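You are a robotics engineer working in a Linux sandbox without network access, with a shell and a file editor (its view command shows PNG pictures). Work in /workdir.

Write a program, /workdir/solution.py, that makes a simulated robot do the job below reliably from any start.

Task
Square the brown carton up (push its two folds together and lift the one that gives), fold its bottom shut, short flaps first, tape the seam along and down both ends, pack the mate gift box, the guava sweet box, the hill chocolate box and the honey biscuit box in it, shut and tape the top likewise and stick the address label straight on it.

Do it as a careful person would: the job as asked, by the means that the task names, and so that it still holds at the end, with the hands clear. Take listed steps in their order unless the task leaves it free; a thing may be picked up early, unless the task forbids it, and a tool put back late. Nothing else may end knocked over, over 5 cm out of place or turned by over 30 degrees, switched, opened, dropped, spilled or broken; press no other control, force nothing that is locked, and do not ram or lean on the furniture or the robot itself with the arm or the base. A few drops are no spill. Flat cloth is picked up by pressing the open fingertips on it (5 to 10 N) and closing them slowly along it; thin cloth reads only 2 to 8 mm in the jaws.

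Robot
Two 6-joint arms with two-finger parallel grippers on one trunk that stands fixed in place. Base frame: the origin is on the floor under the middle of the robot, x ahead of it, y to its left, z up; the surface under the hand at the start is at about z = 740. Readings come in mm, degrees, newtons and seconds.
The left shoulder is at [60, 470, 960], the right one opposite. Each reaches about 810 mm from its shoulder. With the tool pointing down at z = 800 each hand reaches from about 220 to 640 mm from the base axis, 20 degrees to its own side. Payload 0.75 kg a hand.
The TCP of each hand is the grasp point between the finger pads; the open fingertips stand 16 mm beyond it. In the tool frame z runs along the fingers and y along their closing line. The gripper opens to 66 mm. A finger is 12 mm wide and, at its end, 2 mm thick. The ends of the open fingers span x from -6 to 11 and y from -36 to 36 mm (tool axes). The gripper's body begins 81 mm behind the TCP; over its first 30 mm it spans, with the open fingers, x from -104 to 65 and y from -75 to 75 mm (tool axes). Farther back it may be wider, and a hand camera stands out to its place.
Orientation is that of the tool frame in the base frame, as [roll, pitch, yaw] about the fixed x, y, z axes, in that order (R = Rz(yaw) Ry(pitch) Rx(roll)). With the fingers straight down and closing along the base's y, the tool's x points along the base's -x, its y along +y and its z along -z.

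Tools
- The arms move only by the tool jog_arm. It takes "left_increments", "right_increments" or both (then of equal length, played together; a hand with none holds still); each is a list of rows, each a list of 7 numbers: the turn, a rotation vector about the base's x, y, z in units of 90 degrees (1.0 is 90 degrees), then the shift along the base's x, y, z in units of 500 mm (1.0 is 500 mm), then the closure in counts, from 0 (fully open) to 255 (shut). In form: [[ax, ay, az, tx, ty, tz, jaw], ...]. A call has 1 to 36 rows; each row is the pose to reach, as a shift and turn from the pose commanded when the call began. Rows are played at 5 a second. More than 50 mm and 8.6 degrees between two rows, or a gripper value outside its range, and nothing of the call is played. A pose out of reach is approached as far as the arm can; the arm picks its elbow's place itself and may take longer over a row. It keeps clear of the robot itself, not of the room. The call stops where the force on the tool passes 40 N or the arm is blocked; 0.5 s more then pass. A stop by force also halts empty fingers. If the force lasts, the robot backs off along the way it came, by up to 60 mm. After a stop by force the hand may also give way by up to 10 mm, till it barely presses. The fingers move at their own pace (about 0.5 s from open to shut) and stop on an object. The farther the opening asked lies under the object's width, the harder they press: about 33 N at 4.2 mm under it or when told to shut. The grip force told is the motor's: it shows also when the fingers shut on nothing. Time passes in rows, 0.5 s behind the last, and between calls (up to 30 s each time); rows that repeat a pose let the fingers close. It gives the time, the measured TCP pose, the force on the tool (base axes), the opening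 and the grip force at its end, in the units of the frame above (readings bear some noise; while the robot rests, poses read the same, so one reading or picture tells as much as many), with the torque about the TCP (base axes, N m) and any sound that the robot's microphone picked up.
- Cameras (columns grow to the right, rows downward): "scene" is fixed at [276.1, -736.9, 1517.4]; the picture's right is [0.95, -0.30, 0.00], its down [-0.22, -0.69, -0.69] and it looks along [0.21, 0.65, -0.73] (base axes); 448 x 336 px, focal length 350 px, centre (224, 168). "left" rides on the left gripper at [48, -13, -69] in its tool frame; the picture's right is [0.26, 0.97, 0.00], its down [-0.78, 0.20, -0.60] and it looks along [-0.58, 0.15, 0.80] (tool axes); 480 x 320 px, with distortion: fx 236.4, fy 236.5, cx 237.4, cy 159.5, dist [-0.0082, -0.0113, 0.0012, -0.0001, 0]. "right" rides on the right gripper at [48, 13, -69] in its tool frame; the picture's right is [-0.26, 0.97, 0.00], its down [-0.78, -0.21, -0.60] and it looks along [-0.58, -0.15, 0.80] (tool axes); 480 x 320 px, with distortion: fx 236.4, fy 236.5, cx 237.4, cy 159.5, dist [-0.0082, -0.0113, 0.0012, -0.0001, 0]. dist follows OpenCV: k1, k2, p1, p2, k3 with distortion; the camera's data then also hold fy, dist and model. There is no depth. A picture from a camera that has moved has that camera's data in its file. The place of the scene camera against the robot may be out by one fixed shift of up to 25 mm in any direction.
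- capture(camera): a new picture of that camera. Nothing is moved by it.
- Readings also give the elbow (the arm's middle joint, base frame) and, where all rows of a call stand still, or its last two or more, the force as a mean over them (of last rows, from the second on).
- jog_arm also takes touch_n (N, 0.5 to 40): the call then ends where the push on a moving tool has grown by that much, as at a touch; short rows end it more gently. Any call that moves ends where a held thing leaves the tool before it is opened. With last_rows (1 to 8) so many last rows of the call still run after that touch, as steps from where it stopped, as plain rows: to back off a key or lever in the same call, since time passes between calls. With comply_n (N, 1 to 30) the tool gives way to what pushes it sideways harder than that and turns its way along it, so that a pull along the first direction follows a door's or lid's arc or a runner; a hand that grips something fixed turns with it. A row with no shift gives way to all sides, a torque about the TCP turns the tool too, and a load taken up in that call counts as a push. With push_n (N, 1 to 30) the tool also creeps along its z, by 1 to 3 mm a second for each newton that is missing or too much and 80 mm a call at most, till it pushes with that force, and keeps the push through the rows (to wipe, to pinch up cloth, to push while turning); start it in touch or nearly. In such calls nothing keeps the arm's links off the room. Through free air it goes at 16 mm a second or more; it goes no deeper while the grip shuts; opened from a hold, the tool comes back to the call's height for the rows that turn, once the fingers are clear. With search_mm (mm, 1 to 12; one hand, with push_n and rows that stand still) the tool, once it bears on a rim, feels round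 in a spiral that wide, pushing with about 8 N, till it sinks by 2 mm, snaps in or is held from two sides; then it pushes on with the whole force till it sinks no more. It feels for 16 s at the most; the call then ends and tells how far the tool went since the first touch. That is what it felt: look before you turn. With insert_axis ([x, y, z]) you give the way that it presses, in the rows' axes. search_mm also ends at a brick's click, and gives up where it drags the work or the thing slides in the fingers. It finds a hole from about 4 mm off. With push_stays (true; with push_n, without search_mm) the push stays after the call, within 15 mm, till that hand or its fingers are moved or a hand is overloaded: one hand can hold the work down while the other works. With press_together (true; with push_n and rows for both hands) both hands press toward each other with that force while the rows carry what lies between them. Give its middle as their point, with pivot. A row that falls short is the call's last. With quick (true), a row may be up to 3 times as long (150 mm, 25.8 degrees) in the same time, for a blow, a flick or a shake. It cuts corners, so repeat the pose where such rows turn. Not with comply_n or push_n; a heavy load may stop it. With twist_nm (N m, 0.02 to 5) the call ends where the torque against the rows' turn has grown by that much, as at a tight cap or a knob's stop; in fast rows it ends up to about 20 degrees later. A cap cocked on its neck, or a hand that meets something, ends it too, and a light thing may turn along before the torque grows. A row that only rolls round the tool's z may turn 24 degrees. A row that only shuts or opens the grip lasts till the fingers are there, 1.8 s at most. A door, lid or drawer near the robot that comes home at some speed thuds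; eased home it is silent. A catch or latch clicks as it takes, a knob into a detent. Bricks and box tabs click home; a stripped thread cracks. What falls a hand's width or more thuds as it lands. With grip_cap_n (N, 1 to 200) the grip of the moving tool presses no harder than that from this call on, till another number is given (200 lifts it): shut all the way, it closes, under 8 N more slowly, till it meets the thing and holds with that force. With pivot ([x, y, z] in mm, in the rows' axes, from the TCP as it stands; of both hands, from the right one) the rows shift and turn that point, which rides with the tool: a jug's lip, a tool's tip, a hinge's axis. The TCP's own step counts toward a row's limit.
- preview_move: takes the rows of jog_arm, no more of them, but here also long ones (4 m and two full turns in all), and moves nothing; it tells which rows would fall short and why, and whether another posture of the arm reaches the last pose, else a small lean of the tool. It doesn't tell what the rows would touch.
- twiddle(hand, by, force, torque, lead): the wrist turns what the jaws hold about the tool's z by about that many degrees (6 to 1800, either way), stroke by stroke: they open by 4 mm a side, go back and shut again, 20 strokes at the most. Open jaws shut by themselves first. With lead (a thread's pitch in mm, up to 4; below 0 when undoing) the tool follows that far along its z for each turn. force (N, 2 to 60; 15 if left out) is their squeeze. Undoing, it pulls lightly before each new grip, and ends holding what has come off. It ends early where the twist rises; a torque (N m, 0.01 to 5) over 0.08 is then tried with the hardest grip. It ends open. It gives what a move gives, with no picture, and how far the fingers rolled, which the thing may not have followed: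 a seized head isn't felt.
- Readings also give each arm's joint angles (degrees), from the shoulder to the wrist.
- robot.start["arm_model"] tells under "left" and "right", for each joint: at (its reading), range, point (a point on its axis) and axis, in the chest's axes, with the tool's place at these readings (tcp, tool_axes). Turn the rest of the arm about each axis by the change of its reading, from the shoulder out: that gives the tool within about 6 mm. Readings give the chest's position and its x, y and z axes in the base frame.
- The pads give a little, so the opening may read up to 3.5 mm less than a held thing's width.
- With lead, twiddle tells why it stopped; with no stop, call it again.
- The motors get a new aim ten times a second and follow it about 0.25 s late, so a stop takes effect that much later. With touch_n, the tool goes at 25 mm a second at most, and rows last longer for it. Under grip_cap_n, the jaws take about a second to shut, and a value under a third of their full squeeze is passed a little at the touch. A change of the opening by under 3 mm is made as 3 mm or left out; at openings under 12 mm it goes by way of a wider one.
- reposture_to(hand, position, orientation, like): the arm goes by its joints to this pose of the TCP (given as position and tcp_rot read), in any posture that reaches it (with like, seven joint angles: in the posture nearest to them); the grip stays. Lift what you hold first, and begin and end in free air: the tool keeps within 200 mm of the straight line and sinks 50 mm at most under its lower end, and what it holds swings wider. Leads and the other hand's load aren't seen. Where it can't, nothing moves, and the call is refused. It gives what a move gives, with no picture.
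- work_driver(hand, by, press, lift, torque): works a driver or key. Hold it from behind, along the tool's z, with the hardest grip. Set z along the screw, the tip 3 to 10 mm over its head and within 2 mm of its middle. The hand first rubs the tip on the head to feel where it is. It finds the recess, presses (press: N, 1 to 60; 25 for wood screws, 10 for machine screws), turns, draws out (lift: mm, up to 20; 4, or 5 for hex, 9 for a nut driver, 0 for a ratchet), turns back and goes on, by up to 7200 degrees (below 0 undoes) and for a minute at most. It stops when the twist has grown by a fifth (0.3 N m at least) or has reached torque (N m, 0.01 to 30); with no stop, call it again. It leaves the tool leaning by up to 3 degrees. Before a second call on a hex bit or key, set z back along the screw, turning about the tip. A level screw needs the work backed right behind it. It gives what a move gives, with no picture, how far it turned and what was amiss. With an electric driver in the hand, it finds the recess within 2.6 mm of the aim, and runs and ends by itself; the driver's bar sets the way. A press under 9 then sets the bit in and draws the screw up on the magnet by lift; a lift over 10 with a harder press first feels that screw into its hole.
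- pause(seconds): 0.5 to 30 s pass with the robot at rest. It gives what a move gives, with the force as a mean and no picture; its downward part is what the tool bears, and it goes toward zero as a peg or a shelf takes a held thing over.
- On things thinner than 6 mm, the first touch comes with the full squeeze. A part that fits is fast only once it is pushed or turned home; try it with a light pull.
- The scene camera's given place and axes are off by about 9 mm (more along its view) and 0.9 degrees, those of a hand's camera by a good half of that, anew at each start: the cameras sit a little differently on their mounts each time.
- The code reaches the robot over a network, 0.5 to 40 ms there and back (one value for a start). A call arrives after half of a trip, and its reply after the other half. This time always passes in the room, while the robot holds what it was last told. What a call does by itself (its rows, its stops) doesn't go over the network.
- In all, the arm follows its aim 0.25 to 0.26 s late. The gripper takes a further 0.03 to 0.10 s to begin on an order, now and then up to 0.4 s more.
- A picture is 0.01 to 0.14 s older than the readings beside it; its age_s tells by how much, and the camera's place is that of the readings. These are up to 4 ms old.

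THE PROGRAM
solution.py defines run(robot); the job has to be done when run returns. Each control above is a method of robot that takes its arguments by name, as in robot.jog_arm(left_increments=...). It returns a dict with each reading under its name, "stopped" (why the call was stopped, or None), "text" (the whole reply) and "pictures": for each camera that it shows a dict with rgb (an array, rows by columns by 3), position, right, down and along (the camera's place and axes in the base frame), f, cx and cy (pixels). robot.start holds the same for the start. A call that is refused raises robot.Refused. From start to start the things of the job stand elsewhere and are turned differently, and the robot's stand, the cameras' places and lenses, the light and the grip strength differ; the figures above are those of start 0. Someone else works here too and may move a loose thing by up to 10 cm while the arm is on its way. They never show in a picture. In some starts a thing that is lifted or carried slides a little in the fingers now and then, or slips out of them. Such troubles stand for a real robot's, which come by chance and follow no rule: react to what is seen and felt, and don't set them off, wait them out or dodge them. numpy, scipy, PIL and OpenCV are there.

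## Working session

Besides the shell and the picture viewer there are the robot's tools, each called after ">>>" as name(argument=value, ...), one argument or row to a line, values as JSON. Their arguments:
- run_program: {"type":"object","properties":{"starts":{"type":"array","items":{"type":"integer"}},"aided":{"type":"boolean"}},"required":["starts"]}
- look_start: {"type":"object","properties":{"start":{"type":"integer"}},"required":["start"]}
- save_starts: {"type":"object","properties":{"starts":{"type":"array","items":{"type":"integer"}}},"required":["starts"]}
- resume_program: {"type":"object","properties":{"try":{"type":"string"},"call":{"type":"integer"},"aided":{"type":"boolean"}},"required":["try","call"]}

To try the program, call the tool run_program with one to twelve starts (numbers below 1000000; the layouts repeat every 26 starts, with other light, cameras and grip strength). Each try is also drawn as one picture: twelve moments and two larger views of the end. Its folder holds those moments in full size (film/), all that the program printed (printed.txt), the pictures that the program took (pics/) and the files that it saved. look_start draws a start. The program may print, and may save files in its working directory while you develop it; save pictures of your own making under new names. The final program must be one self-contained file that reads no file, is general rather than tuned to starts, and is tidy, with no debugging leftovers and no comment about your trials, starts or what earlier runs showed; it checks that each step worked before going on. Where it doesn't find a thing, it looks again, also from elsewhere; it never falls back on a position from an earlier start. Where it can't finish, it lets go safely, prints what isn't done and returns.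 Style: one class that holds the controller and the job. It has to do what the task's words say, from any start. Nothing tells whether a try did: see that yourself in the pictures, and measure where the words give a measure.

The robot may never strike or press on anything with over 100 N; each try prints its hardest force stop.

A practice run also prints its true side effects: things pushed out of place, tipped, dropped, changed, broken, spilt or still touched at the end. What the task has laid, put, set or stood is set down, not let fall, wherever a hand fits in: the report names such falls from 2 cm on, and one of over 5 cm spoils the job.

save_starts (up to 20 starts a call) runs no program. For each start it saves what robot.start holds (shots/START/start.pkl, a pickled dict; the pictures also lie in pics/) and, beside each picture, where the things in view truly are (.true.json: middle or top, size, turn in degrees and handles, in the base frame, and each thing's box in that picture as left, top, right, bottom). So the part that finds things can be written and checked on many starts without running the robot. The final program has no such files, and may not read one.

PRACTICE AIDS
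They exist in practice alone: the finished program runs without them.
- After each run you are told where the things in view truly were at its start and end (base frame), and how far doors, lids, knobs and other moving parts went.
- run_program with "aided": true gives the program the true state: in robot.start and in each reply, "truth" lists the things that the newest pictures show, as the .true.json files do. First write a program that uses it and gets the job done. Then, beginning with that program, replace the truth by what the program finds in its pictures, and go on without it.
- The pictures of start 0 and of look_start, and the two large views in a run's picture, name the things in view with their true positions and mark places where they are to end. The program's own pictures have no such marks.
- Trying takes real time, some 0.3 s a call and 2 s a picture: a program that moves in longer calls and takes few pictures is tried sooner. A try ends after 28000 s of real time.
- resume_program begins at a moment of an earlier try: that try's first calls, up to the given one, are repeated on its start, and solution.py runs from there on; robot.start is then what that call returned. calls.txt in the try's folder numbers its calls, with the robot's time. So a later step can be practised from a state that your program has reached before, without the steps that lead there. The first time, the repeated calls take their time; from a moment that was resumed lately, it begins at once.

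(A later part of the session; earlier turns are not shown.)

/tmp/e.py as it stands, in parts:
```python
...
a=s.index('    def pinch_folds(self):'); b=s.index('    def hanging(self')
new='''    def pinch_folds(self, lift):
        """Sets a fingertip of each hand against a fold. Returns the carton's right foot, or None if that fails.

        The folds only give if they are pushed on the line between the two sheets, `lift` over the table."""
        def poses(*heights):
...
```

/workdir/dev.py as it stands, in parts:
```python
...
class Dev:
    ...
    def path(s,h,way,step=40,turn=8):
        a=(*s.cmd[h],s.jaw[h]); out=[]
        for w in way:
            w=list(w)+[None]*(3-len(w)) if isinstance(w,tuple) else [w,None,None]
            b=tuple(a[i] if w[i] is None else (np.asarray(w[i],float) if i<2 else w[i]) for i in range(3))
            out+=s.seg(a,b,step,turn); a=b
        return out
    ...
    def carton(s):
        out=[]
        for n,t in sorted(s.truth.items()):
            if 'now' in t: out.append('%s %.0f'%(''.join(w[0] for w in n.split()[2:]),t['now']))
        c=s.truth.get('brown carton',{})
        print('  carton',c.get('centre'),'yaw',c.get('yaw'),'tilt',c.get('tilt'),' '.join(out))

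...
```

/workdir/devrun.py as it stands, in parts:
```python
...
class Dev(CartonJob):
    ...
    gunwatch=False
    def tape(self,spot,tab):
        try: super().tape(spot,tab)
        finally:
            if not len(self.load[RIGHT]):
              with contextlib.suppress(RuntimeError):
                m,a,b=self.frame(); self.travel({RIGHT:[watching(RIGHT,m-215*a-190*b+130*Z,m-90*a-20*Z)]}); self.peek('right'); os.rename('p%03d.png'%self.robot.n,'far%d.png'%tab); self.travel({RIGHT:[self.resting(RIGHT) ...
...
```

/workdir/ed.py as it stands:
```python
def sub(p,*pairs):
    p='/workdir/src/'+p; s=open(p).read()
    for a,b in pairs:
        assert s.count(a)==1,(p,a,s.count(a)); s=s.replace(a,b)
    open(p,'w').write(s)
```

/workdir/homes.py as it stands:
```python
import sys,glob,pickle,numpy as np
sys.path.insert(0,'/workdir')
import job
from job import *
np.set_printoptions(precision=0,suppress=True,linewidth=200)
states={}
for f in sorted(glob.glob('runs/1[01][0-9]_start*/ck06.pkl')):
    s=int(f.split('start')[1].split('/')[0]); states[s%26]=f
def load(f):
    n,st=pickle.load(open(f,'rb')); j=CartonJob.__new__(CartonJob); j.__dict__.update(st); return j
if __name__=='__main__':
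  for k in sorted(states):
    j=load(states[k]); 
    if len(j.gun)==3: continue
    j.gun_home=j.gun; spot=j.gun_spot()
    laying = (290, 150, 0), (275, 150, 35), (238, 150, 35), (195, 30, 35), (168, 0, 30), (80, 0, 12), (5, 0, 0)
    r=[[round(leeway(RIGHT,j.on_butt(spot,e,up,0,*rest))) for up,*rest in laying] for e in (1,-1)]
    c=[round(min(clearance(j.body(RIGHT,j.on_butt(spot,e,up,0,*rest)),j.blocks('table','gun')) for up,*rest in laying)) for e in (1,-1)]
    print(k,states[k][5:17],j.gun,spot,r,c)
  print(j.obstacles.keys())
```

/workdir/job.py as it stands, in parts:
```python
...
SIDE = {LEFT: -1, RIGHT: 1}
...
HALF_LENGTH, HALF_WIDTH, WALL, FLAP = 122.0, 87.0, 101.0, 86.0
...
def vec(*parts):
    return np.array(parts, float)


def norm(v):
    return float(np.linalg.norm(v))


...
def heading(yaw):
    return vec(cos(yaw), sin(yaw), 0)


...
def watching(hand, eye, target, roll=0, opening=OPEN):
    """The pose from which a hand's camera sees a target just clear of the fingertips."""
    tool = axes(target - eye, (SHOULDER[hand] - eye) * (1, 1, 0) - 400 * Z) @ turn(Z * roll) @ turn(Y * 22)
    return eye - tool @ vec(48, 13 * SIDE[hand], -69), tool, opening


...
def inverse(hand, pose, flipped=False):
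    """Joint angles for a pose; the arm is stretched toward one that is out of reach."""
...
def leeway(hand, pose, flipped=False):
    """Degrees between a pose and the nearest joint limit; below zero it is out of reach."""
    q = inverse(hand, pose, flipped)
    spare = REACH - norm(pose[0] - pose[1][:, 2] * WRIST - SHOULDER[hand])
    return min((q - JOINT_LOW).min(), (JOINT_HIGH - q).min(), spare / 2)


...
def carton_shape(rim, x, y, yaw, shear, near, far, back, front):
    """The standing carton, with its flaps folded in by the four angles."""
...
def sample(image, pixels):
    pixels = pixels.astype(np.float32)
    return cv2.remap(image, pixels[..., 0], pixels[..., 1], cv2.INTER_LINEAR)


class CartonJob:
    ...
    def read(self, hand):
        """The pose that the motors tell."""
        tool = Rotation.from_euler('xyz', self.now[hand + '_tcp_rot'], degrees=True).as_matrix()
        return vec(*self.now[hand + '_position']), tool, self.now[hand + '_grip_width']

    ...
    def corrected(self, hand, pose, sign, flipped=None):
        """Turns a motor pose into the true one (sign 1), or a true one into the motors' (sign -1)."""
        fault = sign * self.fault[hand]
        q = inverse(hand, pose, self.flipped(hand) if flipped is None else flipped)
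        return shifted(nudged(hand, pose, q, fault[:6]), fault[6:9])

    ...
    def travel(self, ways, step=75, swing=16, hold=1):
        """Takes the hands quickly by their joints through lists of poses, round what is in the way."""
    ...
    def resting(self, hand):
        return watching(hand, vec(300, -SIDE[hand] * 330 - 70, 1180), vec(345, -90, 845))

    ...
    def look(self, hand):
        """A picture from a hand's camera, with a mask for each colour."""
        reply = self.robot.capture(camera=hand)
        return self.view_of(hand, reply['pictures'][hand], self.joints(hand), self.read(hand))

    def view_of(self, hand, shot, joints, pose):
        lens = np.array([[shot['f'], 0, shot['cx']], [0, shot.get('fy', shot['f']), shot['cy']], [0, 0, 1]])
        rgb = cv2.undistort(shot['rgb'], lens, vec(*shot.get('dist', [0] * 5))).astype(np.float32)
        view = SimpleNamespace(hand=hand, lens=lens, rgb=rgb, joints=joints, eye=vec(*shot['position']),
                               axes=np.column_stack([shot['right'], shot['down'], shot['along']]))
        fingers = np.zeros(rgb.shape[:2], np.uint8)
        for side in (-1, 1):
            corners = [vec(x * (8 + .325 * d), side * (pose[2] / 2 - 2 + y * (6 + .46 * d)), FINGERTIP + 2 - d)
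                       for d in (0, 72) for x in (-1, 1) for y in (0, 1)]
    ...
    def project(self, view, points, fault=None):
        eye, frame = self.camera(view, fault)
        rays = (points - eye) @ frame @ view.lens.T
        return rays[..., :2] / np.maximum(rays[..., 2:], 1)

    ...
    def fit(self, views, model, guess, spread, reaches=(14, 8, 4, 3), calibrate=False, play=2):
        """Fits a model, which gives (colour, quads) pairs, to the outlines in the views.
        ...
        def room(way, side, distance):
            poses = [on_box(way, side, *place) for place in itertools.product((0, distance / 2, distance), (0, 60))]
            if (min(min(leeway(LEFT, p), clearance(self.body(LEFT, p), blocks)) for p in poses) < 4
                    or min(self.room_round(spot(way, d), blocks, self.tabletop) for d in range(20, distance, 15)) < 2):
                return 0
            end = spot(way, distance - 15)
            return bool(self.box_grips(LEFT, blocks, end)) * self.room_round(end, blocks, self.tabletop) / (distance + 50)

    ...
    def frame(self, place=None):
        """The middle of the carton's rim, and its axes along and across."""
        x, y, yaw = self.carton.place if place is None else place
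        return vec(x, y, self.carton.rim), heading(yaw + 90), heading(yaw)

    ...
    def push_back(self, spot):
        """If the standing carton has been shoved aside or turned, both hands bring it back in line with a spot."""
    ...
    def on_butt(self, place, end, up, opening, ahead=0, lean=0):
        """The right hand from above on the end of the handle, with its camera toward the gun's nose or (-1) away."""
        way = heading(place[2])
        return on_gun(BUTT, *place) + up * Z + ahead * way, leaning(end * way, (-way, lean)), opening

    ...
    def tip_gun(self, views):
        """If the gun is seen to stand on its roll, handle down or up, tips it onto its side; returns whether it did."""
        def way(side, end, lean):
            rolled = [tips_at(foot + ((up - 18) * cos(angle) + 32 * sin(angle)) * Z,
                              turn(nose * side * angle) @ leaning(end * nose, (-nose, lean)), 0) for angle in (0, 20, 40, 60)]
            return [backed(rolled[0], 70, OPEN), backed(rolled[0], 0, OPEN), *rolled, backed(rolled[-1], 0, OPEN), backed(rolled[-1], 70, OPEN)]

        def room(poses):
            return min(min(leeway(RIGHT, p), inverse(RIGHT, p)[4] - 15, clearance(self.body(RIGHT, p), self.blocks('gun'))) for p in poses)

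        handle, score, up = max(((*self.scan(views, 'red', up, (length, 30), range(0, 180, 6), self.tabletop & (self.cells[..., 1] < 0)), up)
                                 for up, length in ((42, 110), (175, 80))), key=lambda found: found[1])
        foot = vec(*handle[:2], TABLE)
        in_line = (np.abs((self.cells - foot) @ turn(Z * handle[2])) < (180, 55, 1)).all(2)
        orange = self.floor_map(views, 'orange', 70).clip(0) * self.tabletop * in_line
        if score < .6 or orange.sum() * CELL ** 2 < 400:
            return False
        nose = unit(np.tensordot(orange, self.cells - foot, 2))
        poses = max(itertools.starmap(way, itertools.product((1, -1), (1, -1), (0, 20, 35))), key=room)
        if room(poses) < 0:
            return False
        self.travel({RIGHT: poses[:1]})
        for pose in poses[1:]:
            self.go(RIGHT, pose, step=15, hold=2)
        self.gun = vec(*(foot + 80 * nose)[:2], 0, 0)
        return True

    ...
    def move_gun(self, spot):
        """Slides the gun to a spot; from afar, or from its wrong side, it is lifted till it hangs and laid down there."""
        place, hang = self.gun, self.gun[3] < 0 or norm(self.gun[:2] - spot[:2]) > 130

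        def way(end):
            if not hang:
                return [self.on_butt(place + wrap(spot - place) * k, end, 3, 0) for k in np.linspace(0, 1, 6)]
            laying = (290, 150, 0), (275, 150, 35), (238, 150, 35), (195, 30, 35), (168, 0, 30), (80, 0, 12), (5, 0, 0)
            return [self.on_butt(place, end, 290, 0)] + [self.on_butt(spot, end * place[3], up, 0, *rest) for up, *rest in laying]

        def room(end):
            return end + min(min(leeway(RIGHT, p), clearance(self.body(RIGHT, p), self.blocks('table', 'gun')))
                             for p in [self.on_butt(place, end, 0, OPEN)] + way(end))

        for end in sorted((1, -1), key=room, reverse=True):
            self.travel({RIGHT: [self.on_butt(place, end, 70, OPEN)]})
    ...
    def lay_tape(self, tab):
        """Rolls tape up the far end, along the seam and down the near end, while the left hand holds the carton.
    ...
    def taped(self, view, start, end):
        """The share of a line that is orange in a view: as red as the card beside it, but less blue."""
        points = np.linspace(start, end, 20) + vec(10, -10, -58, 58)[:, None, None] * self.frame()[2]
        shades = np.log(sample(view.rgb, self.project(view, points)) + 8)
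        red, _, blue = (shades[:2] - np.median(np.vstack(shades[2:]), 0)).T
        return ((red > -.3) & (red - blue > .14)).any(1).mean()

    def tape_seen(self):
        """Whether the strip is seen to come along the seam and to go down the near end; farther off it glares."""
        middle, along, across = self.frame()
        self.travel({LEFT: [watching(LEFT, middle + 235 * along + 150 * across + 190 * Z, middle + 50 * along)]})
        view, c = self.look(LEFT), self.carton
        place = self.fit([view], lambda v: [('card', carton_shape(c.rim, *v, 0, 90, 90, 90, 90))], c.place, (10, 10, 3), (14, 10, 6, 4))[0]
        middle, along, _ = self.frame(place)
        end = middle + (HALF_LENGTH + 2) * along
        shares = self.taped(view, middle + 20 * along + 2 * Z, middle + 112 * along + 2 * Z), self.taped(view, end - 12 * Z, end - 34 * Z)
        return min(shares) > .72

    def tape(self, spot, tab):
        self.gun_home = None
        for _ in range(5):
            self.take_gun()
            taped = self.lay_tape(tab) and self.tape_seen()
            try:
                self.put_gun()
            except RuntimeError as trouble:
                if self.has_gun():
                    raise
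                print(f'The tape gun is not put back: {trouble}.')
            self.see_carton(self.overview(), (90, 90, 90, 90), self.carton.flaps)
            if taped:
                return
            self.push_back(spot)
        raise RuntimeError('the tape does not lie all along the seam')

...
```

View /workdir/view/a.png

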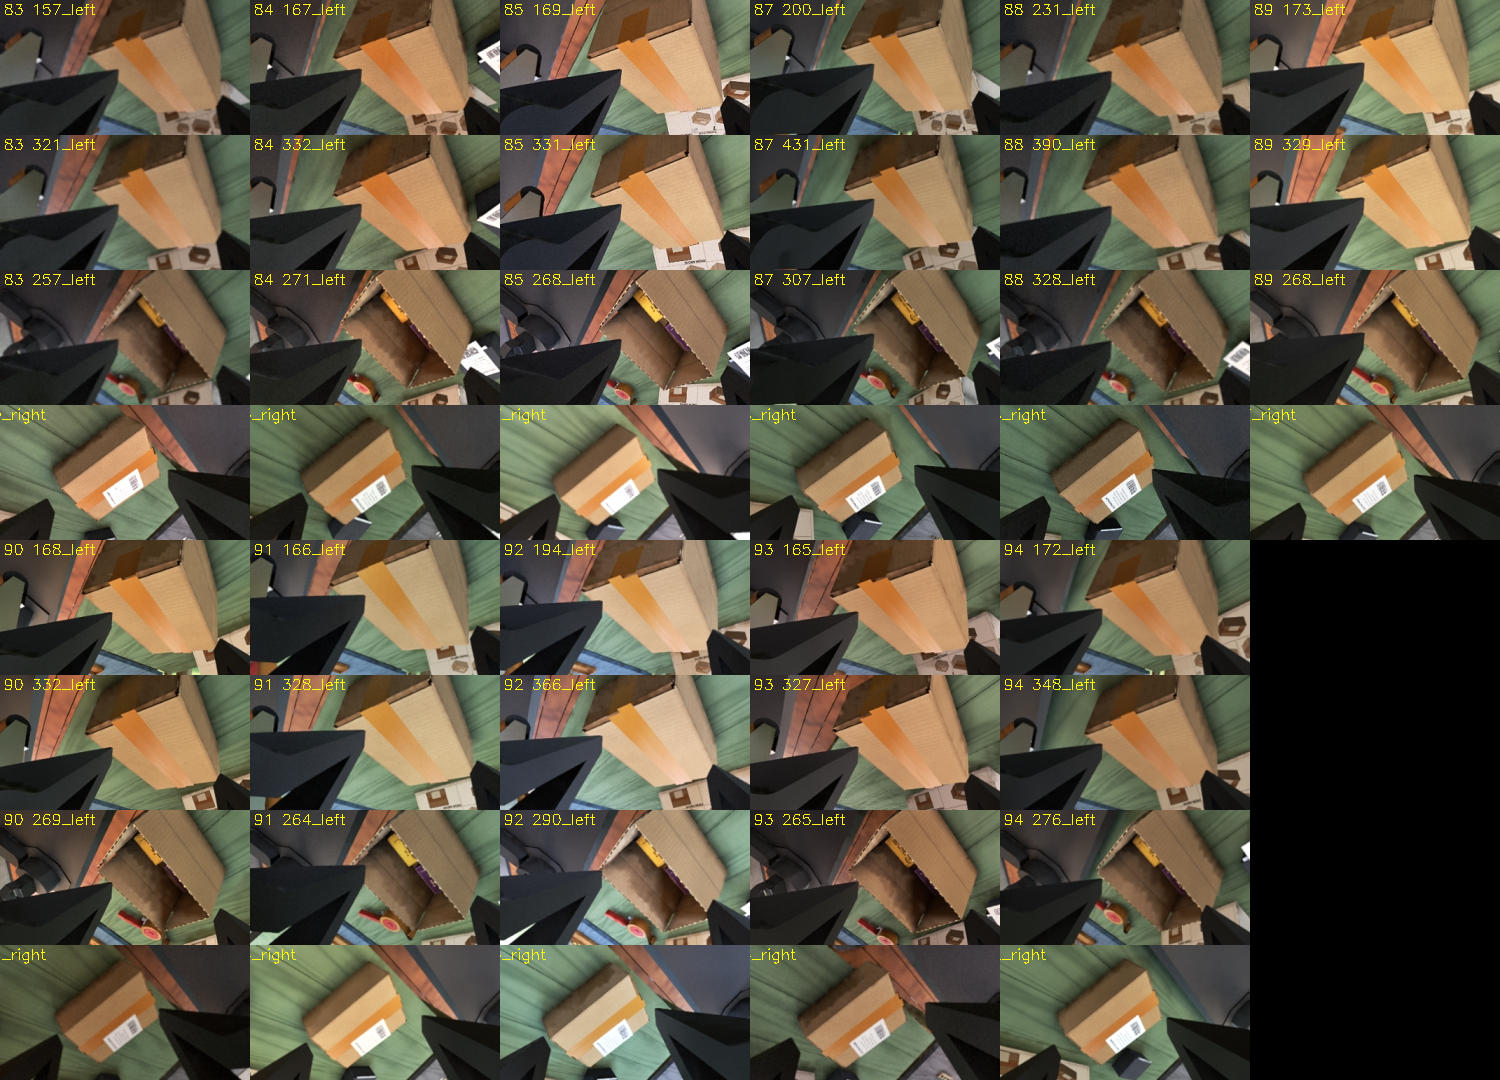

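```bash
cd /workdir; python - <<'E'
import cv2,glob,numpy as np
fs=sorted(glob.glob('runs/10[56]_start*/far*.png')); print(len(fs))
ims=[]
for f in fs:
    i=cv2.imread(f)[10:230,110:360]; i=cv2.resize(i,None,fx=.72,fy=.72,interpolation=cv2.INTER_AREA); cv2.putText(i,f[14:16]+f[-7:-4],(3,12),0,.45,(0,255,255),1); ims.append(i)
while len(ims)%9: ims.append(ims[0]*0)
cv2.imwrite('view/a.png',np.vstack([np.hstack(ims[k:k+9]) for k in range(0,len(ims),9)]))
E
sed -n 1226,1303p solution.py; sed -n 1032,1037p solution.py
```

```text
46
    def hanging(self, hinge, yaw, tip, opening=0):
        """The right hand on the long flap by which the opened carton is tipped upright."""
        axis, side, out = (turn(Z * yaw) @ turn(Y * tip)).T
        way = axis * cos(20) + side * sin(20)
        return hinge - 64 * axis - 10 * side, axes(way, np.cross(way, out)), opening

    def stand_up(self):
        """Takes the opened carton by its upper bottom flap and stands it bottom up."""
        for _ in range(3):
            x, y, yaw, angle = self.tube
            u, yaw = heading(yaw), yaw + 90
            wall = 2 * HALF_WIDTH * (u * cos(angle) + Z * sin(angle))
            hinge = vec(x, y, TABLE + 3) + HALF_LENGTH * u + wall - WALL / 2 * heading(yaw)
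            self.travel({RIGHT: [backed(self.hanging(hinge + up * Z, yaw, 12, OPEN), 52) for up in (110, -12)]}, step=60)
            self.go(RIGHT, self.hanging(hinge - 6 * Z, yaw, 7, OPEN), step=20)
            self.go(RIGHT, self.hanging(hinge - 2 * Z, yaw, 4), hold=4)
            if self.holds(RIGHT, 4, 2.2):
                break
            self.go(RIGHT, *(backed(self.hanging(hinge + up * Z, yaw, 12, OPEN), 52) for up in (-12, 110)))
            self.see_tube(self.overview(), [self.tube])
        else:
            raise RuntimeError('the flap is not to be gripped')
        to_middle = HALF_WIDTH * vec(-sin(angle), cos(angle), 0)
        start, end = vec(440, -135, 990) + to_middle, vec(*BOTTOM_SPOT[:2], 975)
        way = [self.hanging(vec(x, hinge[1] + (-135 - hinge[1]) * tip / 90, z), yaw * (1 - tip / 90), tip)
               for x, z, tip in ((hinge[0] - 5, 960, 10), (365, 1000, 35), (400, 1000, 65), (440, 990, 90))]
        for share in np.linspace(.125, 1, 8):
            yaw = (BOTTOM_SPOT[2] - 180) * share
            way.append(self.hanging(start + (end - start) * share - turn(Z * yaw) @ to_middle, yaw, 90))
        self.go(RIGHT, *way, shifted(way[-1], -30 * Z), step=24, swing=7.5, hold=3)
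        self.settle([RIGHT], tries=1)
        self.go(RIGHT, shifted(way[-1], -51 * Z), step=8, hold=1)
        self.grip([RIGHT], 40)
        self.go(RIGHT, backed(self.goal[RIGHT], 70))
        self.note_carton(TABLE + 2 * FLAP + WALL - 86, (*BOTTOM_SPOT, angle - 90, 0, 0, 0, 0))
        self.see_carton(self.overview())

    # The flaps

    def note_carton(self, rim, values):
        """`values` are those of carton_shape: place, shear and the flaps' angles."""
        self.carton = SimpleNamespace(rim=rim, place=vec(*values[:3]), shear=values[3], flaps=vec(*values[4:]))
        size = 2 * HALF_WIDTH + 6, 2 * HALF_LENGTH + 6 + 2 * HALF_WIDTH * abs(sin(values[3])), rim - TABLE + FLAP * cos(min(values[4:]))
        self.obstacles['carton'] = block((*values[:2], TABLE), values[2], size)

    def see_carton(self, views, *flaps):
        """Finds the standing carton, with its flaps near one of the given sets of angles, or as they were."""
        c = self.carton
        guesses = [(*c.place, c.shear, *angles) for angles in flaps or [c.flaps]]
        self.note_carton(c.rim, self.find_card(views, lambda *v: carton_shape(c.rim, *v), guesses,
                                               (8, 8, 2, 0, 0, 0, 0, 0), (30, 30, 10, 8, 8, 8, 8, 8)))

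    def frame(self, place=None):
        """The middle of the carton's rim, and its axes along and across."""
        x, y, yaw = self.carton.place if place is None else place
        return vec(x, y, self.carton.rim), heading(yaw + 90), heading(yaw)

    def spot_near(self, spot):
        """A place for the standing carton, drawn back from `spot` as far as the label's feeder demands."""
        def cost(place):
            points = np.array([turn(Z * place[2]) @ vec(a, b, 0) for a in np.linspace(-89, 89, 9) for b in np.linspace(-124, 124, 11)])
            gap = clearance(points + (*place[:2], TABLE + LABEL_HEIGHT), self.blocks('table', 'carton', *BOXES))
            return norm(place - spot) + 4 * max(0, 18 - gap)

        return min((vec(*spot) - (x, y, 0) for x in (0, 7, 14, 21) for y in (0, 10, 20)), key=cost)

    def push_back(self, spot):
        """If the standing carton has been shoved aside or turned, both hands bring it back in line with a spot."""
        c, along = self.carton, heading(spot[2] + 90)
        end, height = spot + along * ((c.place - spot) @ along), c.rim - 19
        if norm((end - c.place) * (1, 1, 2.5)) > 22:
            self.travel(self.at_walls((c.place, height + 40, 0, 32), gap=45))
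            self.move(self.at_walls((c.place, height, 0, 32), gap=16), step=25)
            self.move(self.at_walls((c.place, height, 0, 32), (end, height, 0, 32), squeeze=2), step=12, swing=4, hold=1)
            self.move(self.at_walls((end, height, 0, 32), (end, height + 60, 0, 34), gap=45))
            self.note_carton(c.rim, (*end, c.shear, *c.flaps))
            self.see_carton(self.overview())

    def overview(self):
        self.travel({h: [self.resting(h)] for h in HANDS})
        views = [self.look(h) for h in HANDS]
        self.see_boxes(views[:1])
        return views
```

View /workdir/view/a.png

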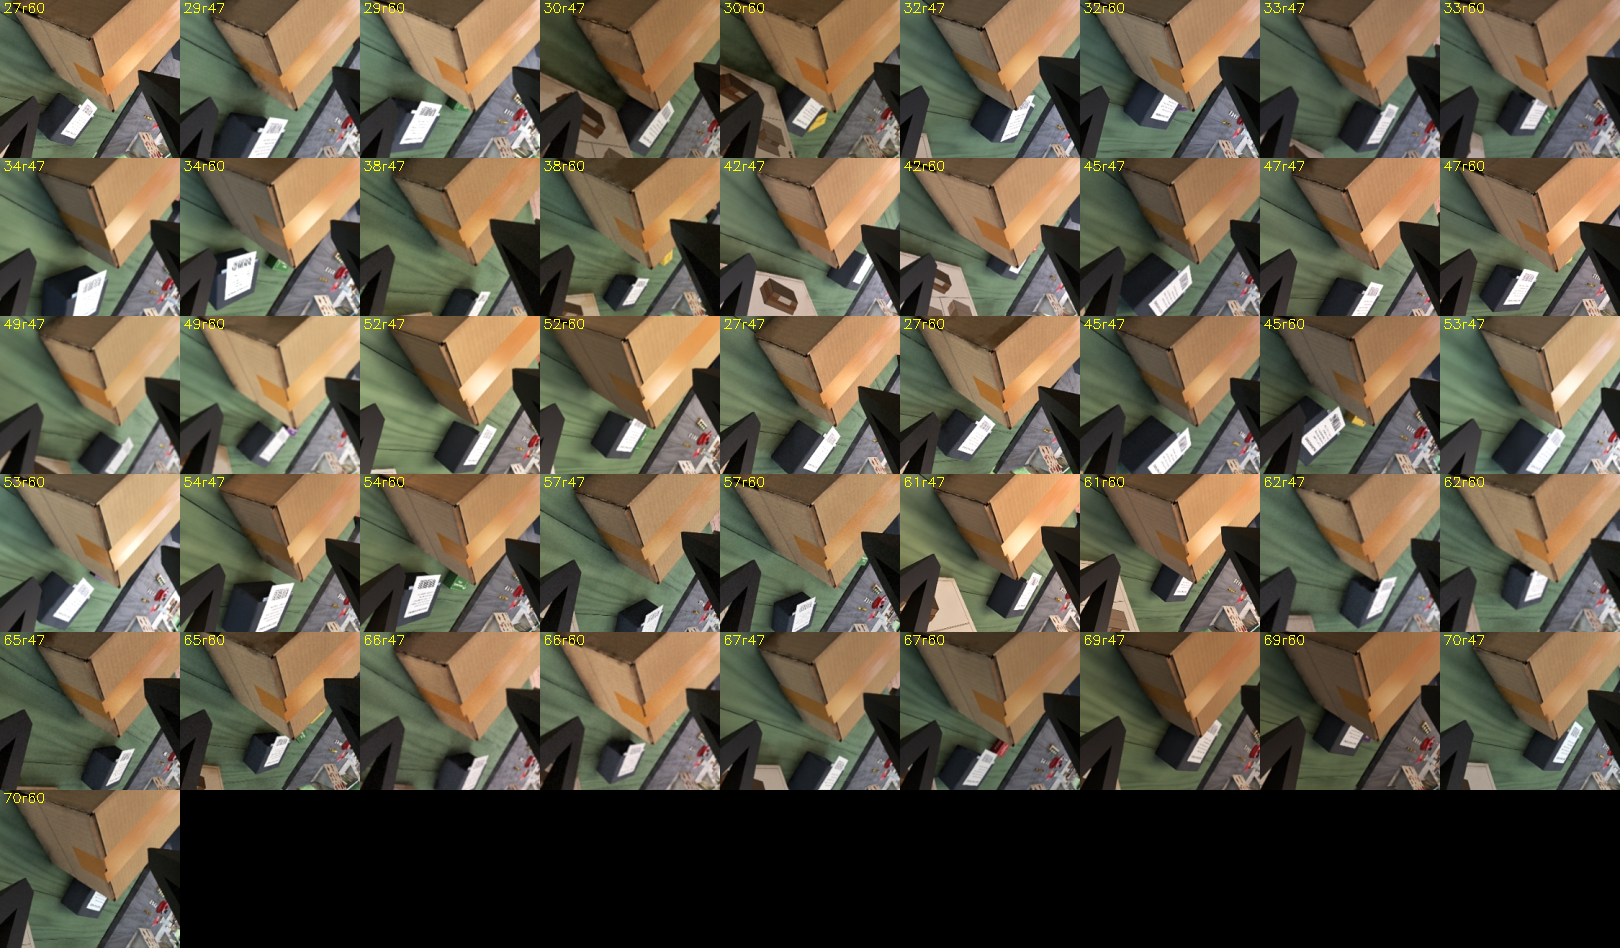

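```bash
cd /workdir; cat > fartest.py <<'E'
import sys,glob,pickle,json,cv2,numpy as np
sys.path.insert(0,'/workdir')
from job import *
from homes import load
np.set_printoptions(precision=2,suppress=True,linewidth=200)
from multiprocessing import Pool
def one(f):
    d=f.rsplit('/',1)[0]; ck=d+('/ck07.pkl' if '60' in f[-6:] else '/ck12.pkl')
    try: j=load(ck)
    except FileNotFoundError: return f,None
    im=cv2.imread(f)
    p=[g for g in glob.glob(d+'/pics/*_right.png') if (lambda J:J['along'][0]<-.0 and J['position'][0]>440 and J['position'][1]>-420)(json.load(open(g[:-3]+'json'))) and np.abs(cv2.imread(g).astype(int)-im).mean()<.5]
    if not p: return f,None
    J=json.load(open(p[0][:-3]+'json')); J['rgb']=im[...,::-1].copy()
    m,a,b=j.frame(); pose=j.corrected(RIGHT,watching(RIGHT,m-215*a-190*b+130*Z,m-90*a-20*Z),-1,False)
    view=j.view_of(RIGHT,J,inverse(RIGHT,pose),pose); c=j.carton
    place,_,ag=j.fit([view], lambda v: [('card', carton_shape(c.rim, *v, 0, 90, 90, 90, 90))], c.place, (10, 10, 3), (14, 10, 6, 4))
    m,a,b=j.frame(place); end=m-(HALF_LENGTH+2)*a
    pts=np.linspace(end-12*Z,end-34*Z,20)+vec(10,-10,-58,58)[:,None,None]*b
    sh=np.log(sample(view.rgb,j.project(view,pts))+8); red,_,blue=(sh[:2]-np.median(np.vstack(sh[2:]),0)).T
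    prof=[j.taped(view,end-z*Z,end-(z+5)*Z) for z in range(5,75,5)]
    return f,'ag %.2f share %.2f off %.2f/%.2f  r-b %.2f r %.2f  len %s'%(ag,j.taped(view,end-12*Z,end-34*Z),j.taped(view,end-12*Z+50*b,end-34*Z+50*b),j.taped(view,end-12*Z-50*b,end-34*Z-50*b),np.median((red-blue).max(1)),np.median(red),''.join('#' if x>.5 else '.' for x in prof))
if __name__=='__main__':
    for f,r in Pool(4).map(one,sorted(glob.glob('runs/10[56]_start*/far*.png'))): print(f[14:16],f[-6:-4],r)
E
python fartest.py
```

```text
27 60 None
29 47 None
29 60 None
30 47 None
30 60 None
32 47 None
32 60 None
33 47 None
33 60 None
34 47 None
34 60 None
38 47 None
38 60 None
42 47 None
42 60 None
45 47 None
47 47 None
47 60 None
49 47 None
49 60 None
52 47 None
52 60 None
27 47 None
27 60 None
45 47 None
45 60 None
53 47 None
53 60 None
54 47 None
54 60 None
57 47 None
57 60 None
61 47 None
61 60 None
62 47 None
62 60 None
65 47 None
65 60 None
66 47 None
66 60 None
67 47 None
67 60 None
69 47 None
69 60 None
70 47 None
70 60 None
```

```bash
cd /workdir; ls runs/106_start70 | grep -v '^[vf][0-9]' | tr '\n' ' '; ls runs/106_start70/pics | wc -l; python - <<'E'
import glob,json,cv2,numpy as np
d='runs/106_start70'; im=cv2.imread(d+'/far47.png')
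r=sorted((np.abs(cv2.imread(g).astype(int)-im).mean(),g) for g in glob.glob(d+'/pics/*_right.png'))[:2]; print(r)
J=json.load(open(r[0][1][:-3]+'json')); print(J)
E
```

```text
calls.txt ck00.pkl ck01.pkl ck02.pkl ck03.pkl ck04.pkl ck05.pkl ck06.pkl ck07.pkl ck08.pkl ck09.pkl ck10.pkl ck11.pkl ck12.pkl ck13.pkl far47.png far60.png film film.png log.txt pics printed.txt rec.pkl solution.py 116
[(np.float64(0.0), 'runs/106_start70/pics/350_right.png'), (np.float64(25.78345486111111), 'runs/106_start70/pics/185_right.png')]
{'position': [520.6, -349.9, 967.5], 'right': [-0.4986, 0.5463, 0.673], 'down': [0.8571, 0.1948, 0.4768], 'along': [0.1294, 0.8146, -0.5654], 'f': 236.4, 'cx': 237.4, 'cy': 159.5, 'fy': 236.5, 'dist': [-0.0082, -0.0113, 0.0012, -0.0001, 0], 'model': 'radial', 'age_s': 0.05}
```

```bash
cd /workdir; sed -i "s/J\['along'\]\[0\]<-.0 and/J['along'][1]>.6 and/" fartest.py; python fartest.py | awk '{print $1,$2,$4,$6,$8,$10,$12,$14}' | paste - - 
```

```text
27 60 0.93 1.00 0.00/0.00 0.75 0.03 ###########...	29 47 0.95 1.00 0.00/0.00 0.43 0.01 ##############
29 60 0.96 1.00 0.00/0.00 0.58 0.05 ############..	30 47 0.93 1.00 0.00/0.00 0.61 0.11 ##############
30 60 0.93 1.00 0.00/0.00 0.66 0.07 ###########...	32 47 0.79 1.00 0.00/0.00 0.51 0.02 ##############
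32 60 0.95 1.00 0.00/0.00 0.62 0.02 ############..	33 47 0.93 1.00 0.00/0.00 0.67 -0.02 ##############
33 60 0.91 1.00 0.00/0.00 0.64 0.06 ############..	34 47 0.52 1.00 0.00/0.00 0.54 0.01 ##############
34 60 0.00 1.00 0.00/0.00 0.37 0.23 ###########...	38 47 0.57 1.00 0.00/0.00 0.69 0.02 ##############
38 60 0.83 1.00 0.00/0.00 0.57 0.08 #############.	42 47 0.92 1.00 0.00/0.00 0.63 -0.02 ##############
42 60 0.88 1.00 0.00/0.00 0.62 0.00 ###########...	45 47 0.48 1.00 0.00/0.00 0.58 0.04 ##############
47 47 0.71 1.00 0.00/0.00 0.61 0.04 ##############	47 60 0.92 1.00 0.00/0.00 0.60 0.07 ############..
49 47 0.92 1.00 0.00/0.00 0.68 0.01 ##############	49 60 0.95 1.00 0.00/0.00 0.61 0.04 ###########...
52 47 0.86 1.00 0.00/0.00 0.41 0.09 ##############	52 60 0.98 1.00 0.00/0.00 0.49 0.10 ############..
27 47 0.88 1.00 0.00/0.00 0.48 0.04 ##############	27 60 0.95 1.00 0.00/0.00 0.78 0.05 ###########...
45 47 0.52 1.00 0.00/0.00 0.55 0.04 ##############	45 60 0.18 1.00 0.00/0.00 0.48 0.15 #############.
53 47      	53 60 0.87 1.00 0.00/0.00 0.63 0.03 ###########...
54 47 0.55 1.00 0.00/0.00 0.53 -0.01 ##############	54 60 0.19 1.00 0.00/0.00 0.47 0.12 #############.
57 47 0.86 1.00 0.00/0.00 0.48 0.05 ##############	57 60 0.93 1.00 0.00/0.00 0.63 0.01 ###########...
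61 47 0.73 1.00 0.00/0.00 0.56 0.06 ##############	61 60 0.85 1.00 0.00/0.00 0.62 0.09 ############..
62 47 0.96 1.00 0.00/0.00 0.66 -0.00 ##############	62 60 0.98 1.00 0.00/0.00 0.60 0.05 ############..
65 47 0.78 1.00 0.00/0.00 0.72 0.05 ##############	65 60 0.95 1.00 0.00/0.00 0.75 0.06 ############..
66 47 0.91 1.00 0.00/0.00 0.64 -0.00 ##############	66 60 0.98 1.00 0.00/0.00 0.72 0.03 ############..
67 47 0.68 1.00 0.00/0.00 0.70 -0.01 ##############	67 60 0.94 1.00 0.00/0.00 0.66 0.07 ###########...
69 47 0.77 1.00 0.00/0.00 0.49 0.05 ##############	69 60 0.73 1.00 0.00/0.00 0.66 0.06 ############..
70 47 0.88 1.00 0.00/0.00 0.58 0.03 ##############	70 60 0.98 1.00 0.00/0.00 0.63 0.04 ############..
```

```bash
cd /workdir; ls runs/*/log.txt | wc -l; grep -l "stand_up" runs/*/log.txt | wc -l; grep -l "turn_over" runs/*/log.txt | wc -l; grep -h "held thing" runs/*/log.txt | awk '{print $3}' | sed 's/:[0-9]*//g' | awk -F'>' '{print $(NF-1)">"$NF}' | sort | uniq -c | sort -rn | head -30; grep -h "held thing" runs/10[0-6]*/log.txt | sed 's/.*\[.stopped/stopped/' | cut -c1-170 | sed 's/[0-9]\+/N/g' | sort | uniq -c | sort -rn | head -5; sed -n 907,957p solution.py
```

```text
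139
82
63
     14 park>travel
      5 pack_box>travel
      5 bring_gun>travel
      2 tape>put_gun
      2 fold_long_flaps>fold_long_flaps
      2 >park
      1 travel>travel
      1 take_gun>move_gun
     11 stopped in row N (left hand): the held thing left the tool; the commanded pose is now the measured one']
      2 stopped in row N (right hand): the held thing left the tool; the commanded pose is now the measured one']
      1 #N tN ambda>:N>tape:N>put_gun:N>bring_gun:N>travel:N rows N | r tips [ N.N -N.N N.N] lag [-N. -N.  N.] F [N.N N.N N.N] w N.N q [ -N -N N  N 
      1 #N tN ambda>:N>tape:N>put_gun:N>bring_gun:N>travel:N rows N | r tips [ N.N -N.N  N.N] lag [-N.  N. -N.] F [N.N N.  N.N] w N.N q [-N -N N  N 
    def find_box(self, name, hand=LEFT):
        def seek(views):
            box = self.seek_box(name, views, self.cells[..., 1] > -330)
            if box:
                self.note_box(name, box)
            return box

        self.search(hand, name, seek, self.boxes[name].foot if name in self.boxes else vec(400, 150, TABLE))

    def take_box(self, hand, name, end, lean, offset=0):
        """Looks closely at a box and grips it. Returns False if it has to be planned anew."""
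        box, blocks = self.boxes[name], self.blocks(name, 'table')
        grip = self.free_grip(hand, blocks, box, end, lean, offset) or self.box_grip(box, end, lean, offset)
        stations = [shifted(backed(grip, back), grip[1][:, 0] * aside + up * Z) for back, aside, up in ((105, 22, 0), (75, 0, 0), (40, 0, 45))]
        self.travel({hand: [max(stations, key=lambda p: min(leeway(hand, p), clearance(self.body(hand, p), blocks) - 5, 3))]})
        seen = self.seek_box(name, [self.look(hand)], np.linalg.norm(self.cells - box.foot, axis=2) < 150, box)
        if not seen:
            self.find_box(name, hand)
            return False
        self.note_box(name, seen)
        if norm(seen.foot - box.foot) > 14 or abs(wrap(seen.yaw - box.yaw)) > 10 or seen.size != box.size:
            return False
        twist = turn(Z * (seen.yaw - box.yaw))
        grip = seen.foot + twist @ (grip[0] - box.foot), twist @ grip[1], OPEN
        self.go(hand, backed(grip, 36))
        self.settle([hand])
        self.go(hand, grip, step=15)
        if self.lag(hand) @ grip[1][:, 2] < 9:
            self.grip([hand], 0, grip_cap_n=14)
            if self.holds(hand, box.size[1] + 2, 7):
                upright = self.box_grip(seen, end, lean, offset)
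                corners = faces(*self.obstacles.pop(name)).reshape(-1, 3)
                self.load[hand] = (corners - upright[0]) @ upright[1]
                return True
        self.go(hand, grip, backed(grip, 70), step=20, grip_cap_n=200)
        return False

    def carried(self, hand, name, stop):
        """Whether the box is still in the hand; if not, it is looked for where it fell."""
        if not stop and self.holds(hand, self.boxes[name].size[1] + 2, 7):
            return True
        self.load[hand] = np.zeros((0, 3))
        self.boxes[name] = box_at(self.boxes[name].size, *self.tips(hand)[:2], 0)
        self.go(hand, backed(self.goal[hand], 40, OPEN), grip_cap_n=200)
        self.find_box(name, hand)
        return False

    def put_box(self, hand):
        self.grip([hand], OPEN, grip_cap_n=200)
        self.load[hand] = np.zeros((0, 3))
```

```bash
cd /workdir; cat runs/118_*/solution.py | head -42; ls -d runs/11[5-8]_*; cat ed.py; cat build.sh; for d in runs/118_*; do grep -h "==\|drop\|FAIL" $d/printed.txt | cut -c1-150; done
```

```text
import sys; sys.path.insert(0,"/workdir")
from devrun import *
def run(robot):
    j=middle(robot,106,6,184); j.robot.more='gun'
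    j.gun_home=j.gun.copy(); j.load[RIGHT]=(GUN_HULL-GUN_GRIP)@GUN_SAG; j.obstacles.pop('gun',None)
    for h in HANDS: j.command[h]=shifted(j.command[h],0,0 if h==RIGHT else OPEN); j.take_up(h,j.command[h])
    def held(x,y,yaw,up,op=0,roll=-90,pitch=-14):
        F=turn(Z*yaw)@turn(Y*pitch)@turn(X*roll)
        return vec(x,y,789+up)+F@GUN_GRIP,F@GUN_SAG,op
    def f():
        close_by = vec(290, -450, 1060), turn(Z * -50) @ turn(Y * 70) @ turn(X * 90) @ GUN_SAG, 0
        spot=j.gun_spot(); n=0
        j.travel({RIGHT:[close_by,j.on_handle(spot,160,0)],LEFT:[j.resting(LEFT)]},step=36,swing=9)
        for x,y,yaw,roll,pitch in ((520,-500,60,-92,0),(500,-520,70,-90,5),(520,-470,55,-95,-5),(510,-520,65,-88,10),(520,-500,60,-97,0),(500,-520,70,-93,12)):
            a=lambda u:held(x,y,yaw,u,0,roll,pitch)
            j.travel({RIGHT:[a(200)]},step=36,swing=9); j.go(RIGHT,a(42),step=15); j.grip([RIGHT],OPEN); j.load[RIGHT]=np.zeros((0,3))
            left=heading(yaw+90); j.go(RIGHT,shifted(j.goal[RIGHT],55*left),step=8); j.go(RIGHT,shifted(j.goal[RIGHT],150*Z)); j.peek(); g=j.robot.fresh.get('red tape gun'); say(g and (g['centre'],g['yaw'],g['tilt']))
            j.gun=vec(x,y,0,0); j.see_carton(j.overview(),(90,90,90,90)); j.take_gun(); say('taken',j.robot.n)
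            n+=bool(g and g['tilt']==90)
            if n>2: break
        j.put_gun()
    guarded(j,f)
runs/115_start53
runs/116_start53
runs/117_start53
runs/118_start53
def sub(p,*pairs):
    p='/workdir/src/'+p; s=open(p).read()
    for a,b in pairs:
        assert s.count(a)==1,(p,a,s.count(a)); s=s.replace(a,b)
    open(p,'w').write(s)
cd /workdir; cat src/[a-z]_*.py > job.py
== done: call 423
```

```bash
cd /workdir; PYTHONPATH=. python - <<'E'
from ed import sub
sub('g_tape.py',
("""        poses = max(itertools.starmap(way, itertools.product((1, -1), (1, -1), (0, 20, 35))), key=room)
        if room(poses) < 0:
            return False
""","""        for side in (-1, 1) if up < 100 else (1, -1):  # the first way leaves its hub up
            poses = max((way(side, end, lean) for end in (1, -1) for lean in (0, 20, 35)), key=room)
            if room(poses) > 0:
                break
        else:
            return False
"""),
("""        place, hang = self.gun, self.gun[3] < 0 or norm(self.gun[:2] - spot[:2]) > 130

""","""        place, hang = self.gun, self.gun[3] < 0 or norm(self.gun[:2] - spot[:2]) > 130
        if hang:
            nearer = (spot - (back, 0, 0, 0) for back in range(0, 130, 10))
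            spot = next((s for s in nearer if leeway(RIGHT, self.on_butt(s, -1, 290, 0, 150)) > 3), spot)

"""),
('''    def tape_seen(self):
        """Whether the strip is seen to come along the seam and to go down the near end; farther off it glares."""
        middle, along, across = self.frame()
        self.travel({LEFT: [watching(LEFT, middle + 235 * along + 150 * across + 190 * Z, middle + 50 * along)]})
        view, c = self.look(LEFT), self.carton
        place = self.fit([view], lambda v: [('card', carton_shape(c.rim, *v, 0, 90, 90, 90, 90))], c.place, (10, 10, 3), (14, 10, 6, 4))[0]
        middle, along, _ = self.frame(place)
        end = middle + (HALF_LENGTH + 2) * along
        shares = self.taped(view, middle + 20 * along + 2 * Z, middle + 112 * along + 2 * Z), self.taped(view, end - 12 * Z, end - 34 * Z)
        return min(shares) > .72
''','''    def tape_seen(self, hand):
        """Whether the left hand sees the strip come along the seam and go down the near end, or the right one, down the far end."""
        middle, along, across = self.frame()
        eye, target = {LEFT: (235 * along + 150 * across + 190 * Z, 50 * along),
                       RIGHT: (-215 * along - 190 * across + 130 * Z, -90 * along - 20 * Z)}[hand]
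        self.travel({hand: [watching(hand, middle + eye, middle + target)]})
        view, c = self.look(hand), self.carton
        place = self.fit([view], lambda v: [('card', carton_shape(c.rim, *v, 0, 90, 90, 90, 90))], c.place, (10, 10, 3), (14, 10, 6, 4))[0]
        middle, along, _ = self.frame(place)
        end = middle - SIDE[hand] * (HALF_LENGTH + 2) * along
        lines = [(end - 12 * Z, end - 34 * Z)]
        if hand == LEFT:  # the seam glares from the far end
            lines.append((middle + 20 * along + 2 * Z, middle + 112 * along + 2 * Z))
        return all(self.taped(view, *line) > .72 for line in lines)
'''),
("self.lay_tape(tab) and self.tape_seen()","self.lay_tape(tab) and self.tape_seen(LEFT)"),
("""            if taped:
                return
            self.push_back(spot)
""","""            taped = taped and self.tape_seen(RIGHT)
            self.travel({RIGHT: [self.resting(RIGHT)]})
            if taped:
                return
            self.push_back(spot)
"""))
s=open('devrun.py').read()
a=s.index("    def tape(self,spot,tab):"); b=s.index("    def view_of(self")
open('devrun.py','w').write(s[:a]+s[b:])
E
sh build.sh; python - <<'E'
import sys; sys.path.insert(0,'/workdir')
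from job import *
for rim in (926,843):
  for yaw in (55,67,80):
    out=[]
    for x in (340,380,420,460,500):
      r=[]
      for y in (-150,-90,-30):
        m=vec(x,y,rim); a=heading(yaw+90); b=heading(yaw)
        r.append(round(leeway(RIGHT,watching(RIGHT,m-215*a-190*b+130*Z,m-90*a-20*Z))))
      out.append(r)
    print(rim,yaw,out)
E
for s in 34 38; do grep "lift_gun\|bring_gun" runs/105_start$s/log.txt | cut -c1-70 | head -9; done;  grep "lift_gun\|bring_gun" runs/106_start67/log.txt | cut -c1-70 | head -9; grep -n "^#18[2-5] " runs/106_start53/log.txt | cut -c1-90
```

```text
926 55 [[32, 38, 43], [28, 34, 38], [23, 24, 20], [5, 5, 2], [-22, -22, -22]]
926 67 [[20, 24, 22], [10, 8, 3], [-22, -22, -22], [-29, -30, -35], [-48, -50, -54]]
926 80 [[-4, -22, -22], [-23, -28, -35], [-43, -47, -54], [-63, -66, -73], [-82, -86, -92]]
843 55 [[43, 48, 50], [39, 43, 42], [34, 35, 33], [16, 16, 13], [-4, -4, -13]]
843 67 [[30, 34, 34], [21, 19, 14], [1, -1, -8], [-22, -22, -25], [-40, -41, -45]]
843 80 [[6, 2, -9], [-22, -22, -26], [-34, -38, -45], [-55, -58, -65], [-75, -78, -84]]
#155 t227 <lambda>:1863>tape:1687>take_gun:1511>lift_gun:1486 rows 4 |
#156 t228 <lambda>:1863>tape:1687>take_gun:1511>lift_gun:1488 rows 3 |
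#157 t230 <lambda>:1863>tape:1687>take_gun:1511>lift_gun:1490 rows 1 |
#158 t232 <lambda>:1863>tape:1687>take_gun:1511>lift_gun:1491 rows 9 |
#159 t234 <lambda>:1863>tape:1687>take_gun:1511>lift_gun:1492 rows 1 |
#161 t243 mbda>:1863>tape:1688>lay_tape:1651>bring_gun:1531>travel:532
#187 t301 ambda>:1863>tape:1689>put_gun:1538>bring_gun:1531>travel:532
#304 t477 <lambda>:1863>tape:1687>take_gun:1511>lift_gun:1486 rows 4 |
#305 t478 ambda>:1863>tape:1687>take_gun:1511>lift_gun:1487>settle:457
#103 t156 <lambda>:1863>tape:1687>take_gun:1511>lift_gun:1486 rows 4 |
#104 t157 <lambda>:1863>tape:1687>take_gun:1511>lift_gun:1488 rows 3 |
#105 t159 <lambda>:1863>tape:1687>take_gun:1511>lift_gun:1490 rows 1 |
#106 t162 <lambda>:1863>tape:1687>take_gun:1511>lift_gun:1491 rows 9 |
#107 t163 <lambda>:1863>tape:1687>take_gun:1511>lift_gun:1492 rows 1 |
#109 t172 mbda>:1863>tape:1688>lay_tape:1651>bring_gun:1531>travel:532
#134 t230 ambda>:1863>tape:1689>put_gun:1538>bring_gun:1531>travel:532
#252 t405 <lambda>:1863>tape:1687>take_gun:1511>lift_gun:1486 rows 4 |
#253 t406 <lambda>:1863>tape:1687>take_gun:1511>lift_gun:1488 rows 3 |
#124 t186 <lambda>:1863>tape:1687>take_gun:1511>lift_gun:1486 rows 4 |
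#125 t187 ambda>:1863>tape:1687>take_gun:1511>lift_gun:1487>settle:457
#126 t188 <lambda>:1863>tape:1687>take_gun:1511>lift_gun:1488 rows 3 |
#127 t189 ambda>:1863>tape:1687>take_gun:1511>lift_gun:1489>settle:457
#128 t191 <lambda>:1863>tape:1687>take_gun:1511>lift_gun:1490 rows 1 |
#129 t193 <lambda>:1863>tape:1687>take_gun:1511>lift_gun:1491 rows 9 |
#130 t194 <lambda>:1863>tape:1687>take_gun:1511>lift_gun:1492 rows 1 |
#132 t204 mbda>:1863>tape:1688>lay_tape:1651>bring_gun:1531>travel:532
#158 t264 ambda>:1863>tape:1689>put_gun:1538>bring_gun:1531>travel:532
378:#182 t278 <lambda>:1863>tape:1688>lay_tape:1663 rows 3 | l tips [378.4 -16.6 987.1] la
380:#183 t280 <lambda>:1863>tape:1688>tape_seen:1676>travel:532 rows 5 | l tips [ 262.    
382:#184 look left <lambda>:1863>tape:1688>tape_seen:1677>look:564 front [397.0, -10.0, 87
386:#185 t288 ambda>:1863>tape:1689>put_gun:1538>bring_gun:1531>travel:532 rows 42 | r tip
```

```bash
cd /workdir; python - <<'E'
import sys,glob,pickle; sys.path.insert(0,'/workdir')
from job import *
from homes import load
P=[]
for k in ('07','12'):
    p=np.array([load(f).carton.place for f in glob.glob('runs/10[56]_start*/ck%s.pkl'%k)]); print(p.min(0).round(),p.max(0).round())
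def lee(x,y,yaw,rim,a_,b_,h,t,roll):
    m=vec(x,y,rim); a=heading(yaw+90); b=heading(yaw)
    return leeway(RIGHT,watching(RIGHT,m-a_*a-b_*b+h*Z,m-t*a-20*Z,roll))
cases=[(372,-90,67,926),(410,-90,67,926),(440,-90,67,926),(380,-90,78,926),(420,-60,75,926),(392,-90,67,843),(450,-90,67,843),(440,-60,76,843)]
for o in [(215,190,130,90,0),(215,190,130,124,0),(215,190,130,124,40),(215,190,130,124,-40),(195,170,110,124,0),(180,170,110,124,0),(180,170,110,150,0),(165,170,110,150,0),(180,170,110,124,40),(180,170,110,124,-40),(180,150,80,124,0),(165,150,80,124,0)]:
    print(o,[round(lee(*c,*o)) for c in cases])
E
```

```text
[ 363. -105.   62.] [390. -85.  75.]
[ 369. -107.   67.] [398. -88.  70.]
(215, 190, 130, 90, 0) [12, -9, -22, -22, -36, 13, -22, -40]
(215, 190, 130, 124, 0) [16, -2, -22, -22, -32, 18, -22, -35]
(215, 190, 130, 124, 40) [18, 0, -22, -22, -29, 16, -22, -35]
(215, 190, 130, 124, -40) [32, 14, -1, -3, -22, 37, 7, -22]
(195, 170, 110, 124, 0) [25, 6, -22, -22, -23, 25, -4, -27]
(180, 170, 110, 124, 0) [33, 15, 1, 1, -22, 33, 6, -22]
(180, 170, 110, 150, 0) [38, 20, 6, 5, -22, 36, 12, -22]
(165, 170, 110, 150, 0) [47, 29, 15, 15, 1, 40, 21, -1]
(180, 170, 110, 124, 40) [33, 17, 3, 2, -22, 27, 5, -22]
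(180, 170, 110, 124, -40) [49, 31, 17, 17, 2, 44, 25, 1]
(180, 150, 80, 124, 0) [33, 14, 0, 0, -22, 28, 2, -22]
(165, 150, 80, 124, 0) [42, 24, 9, 10, -6, 32, 12, -22]
```

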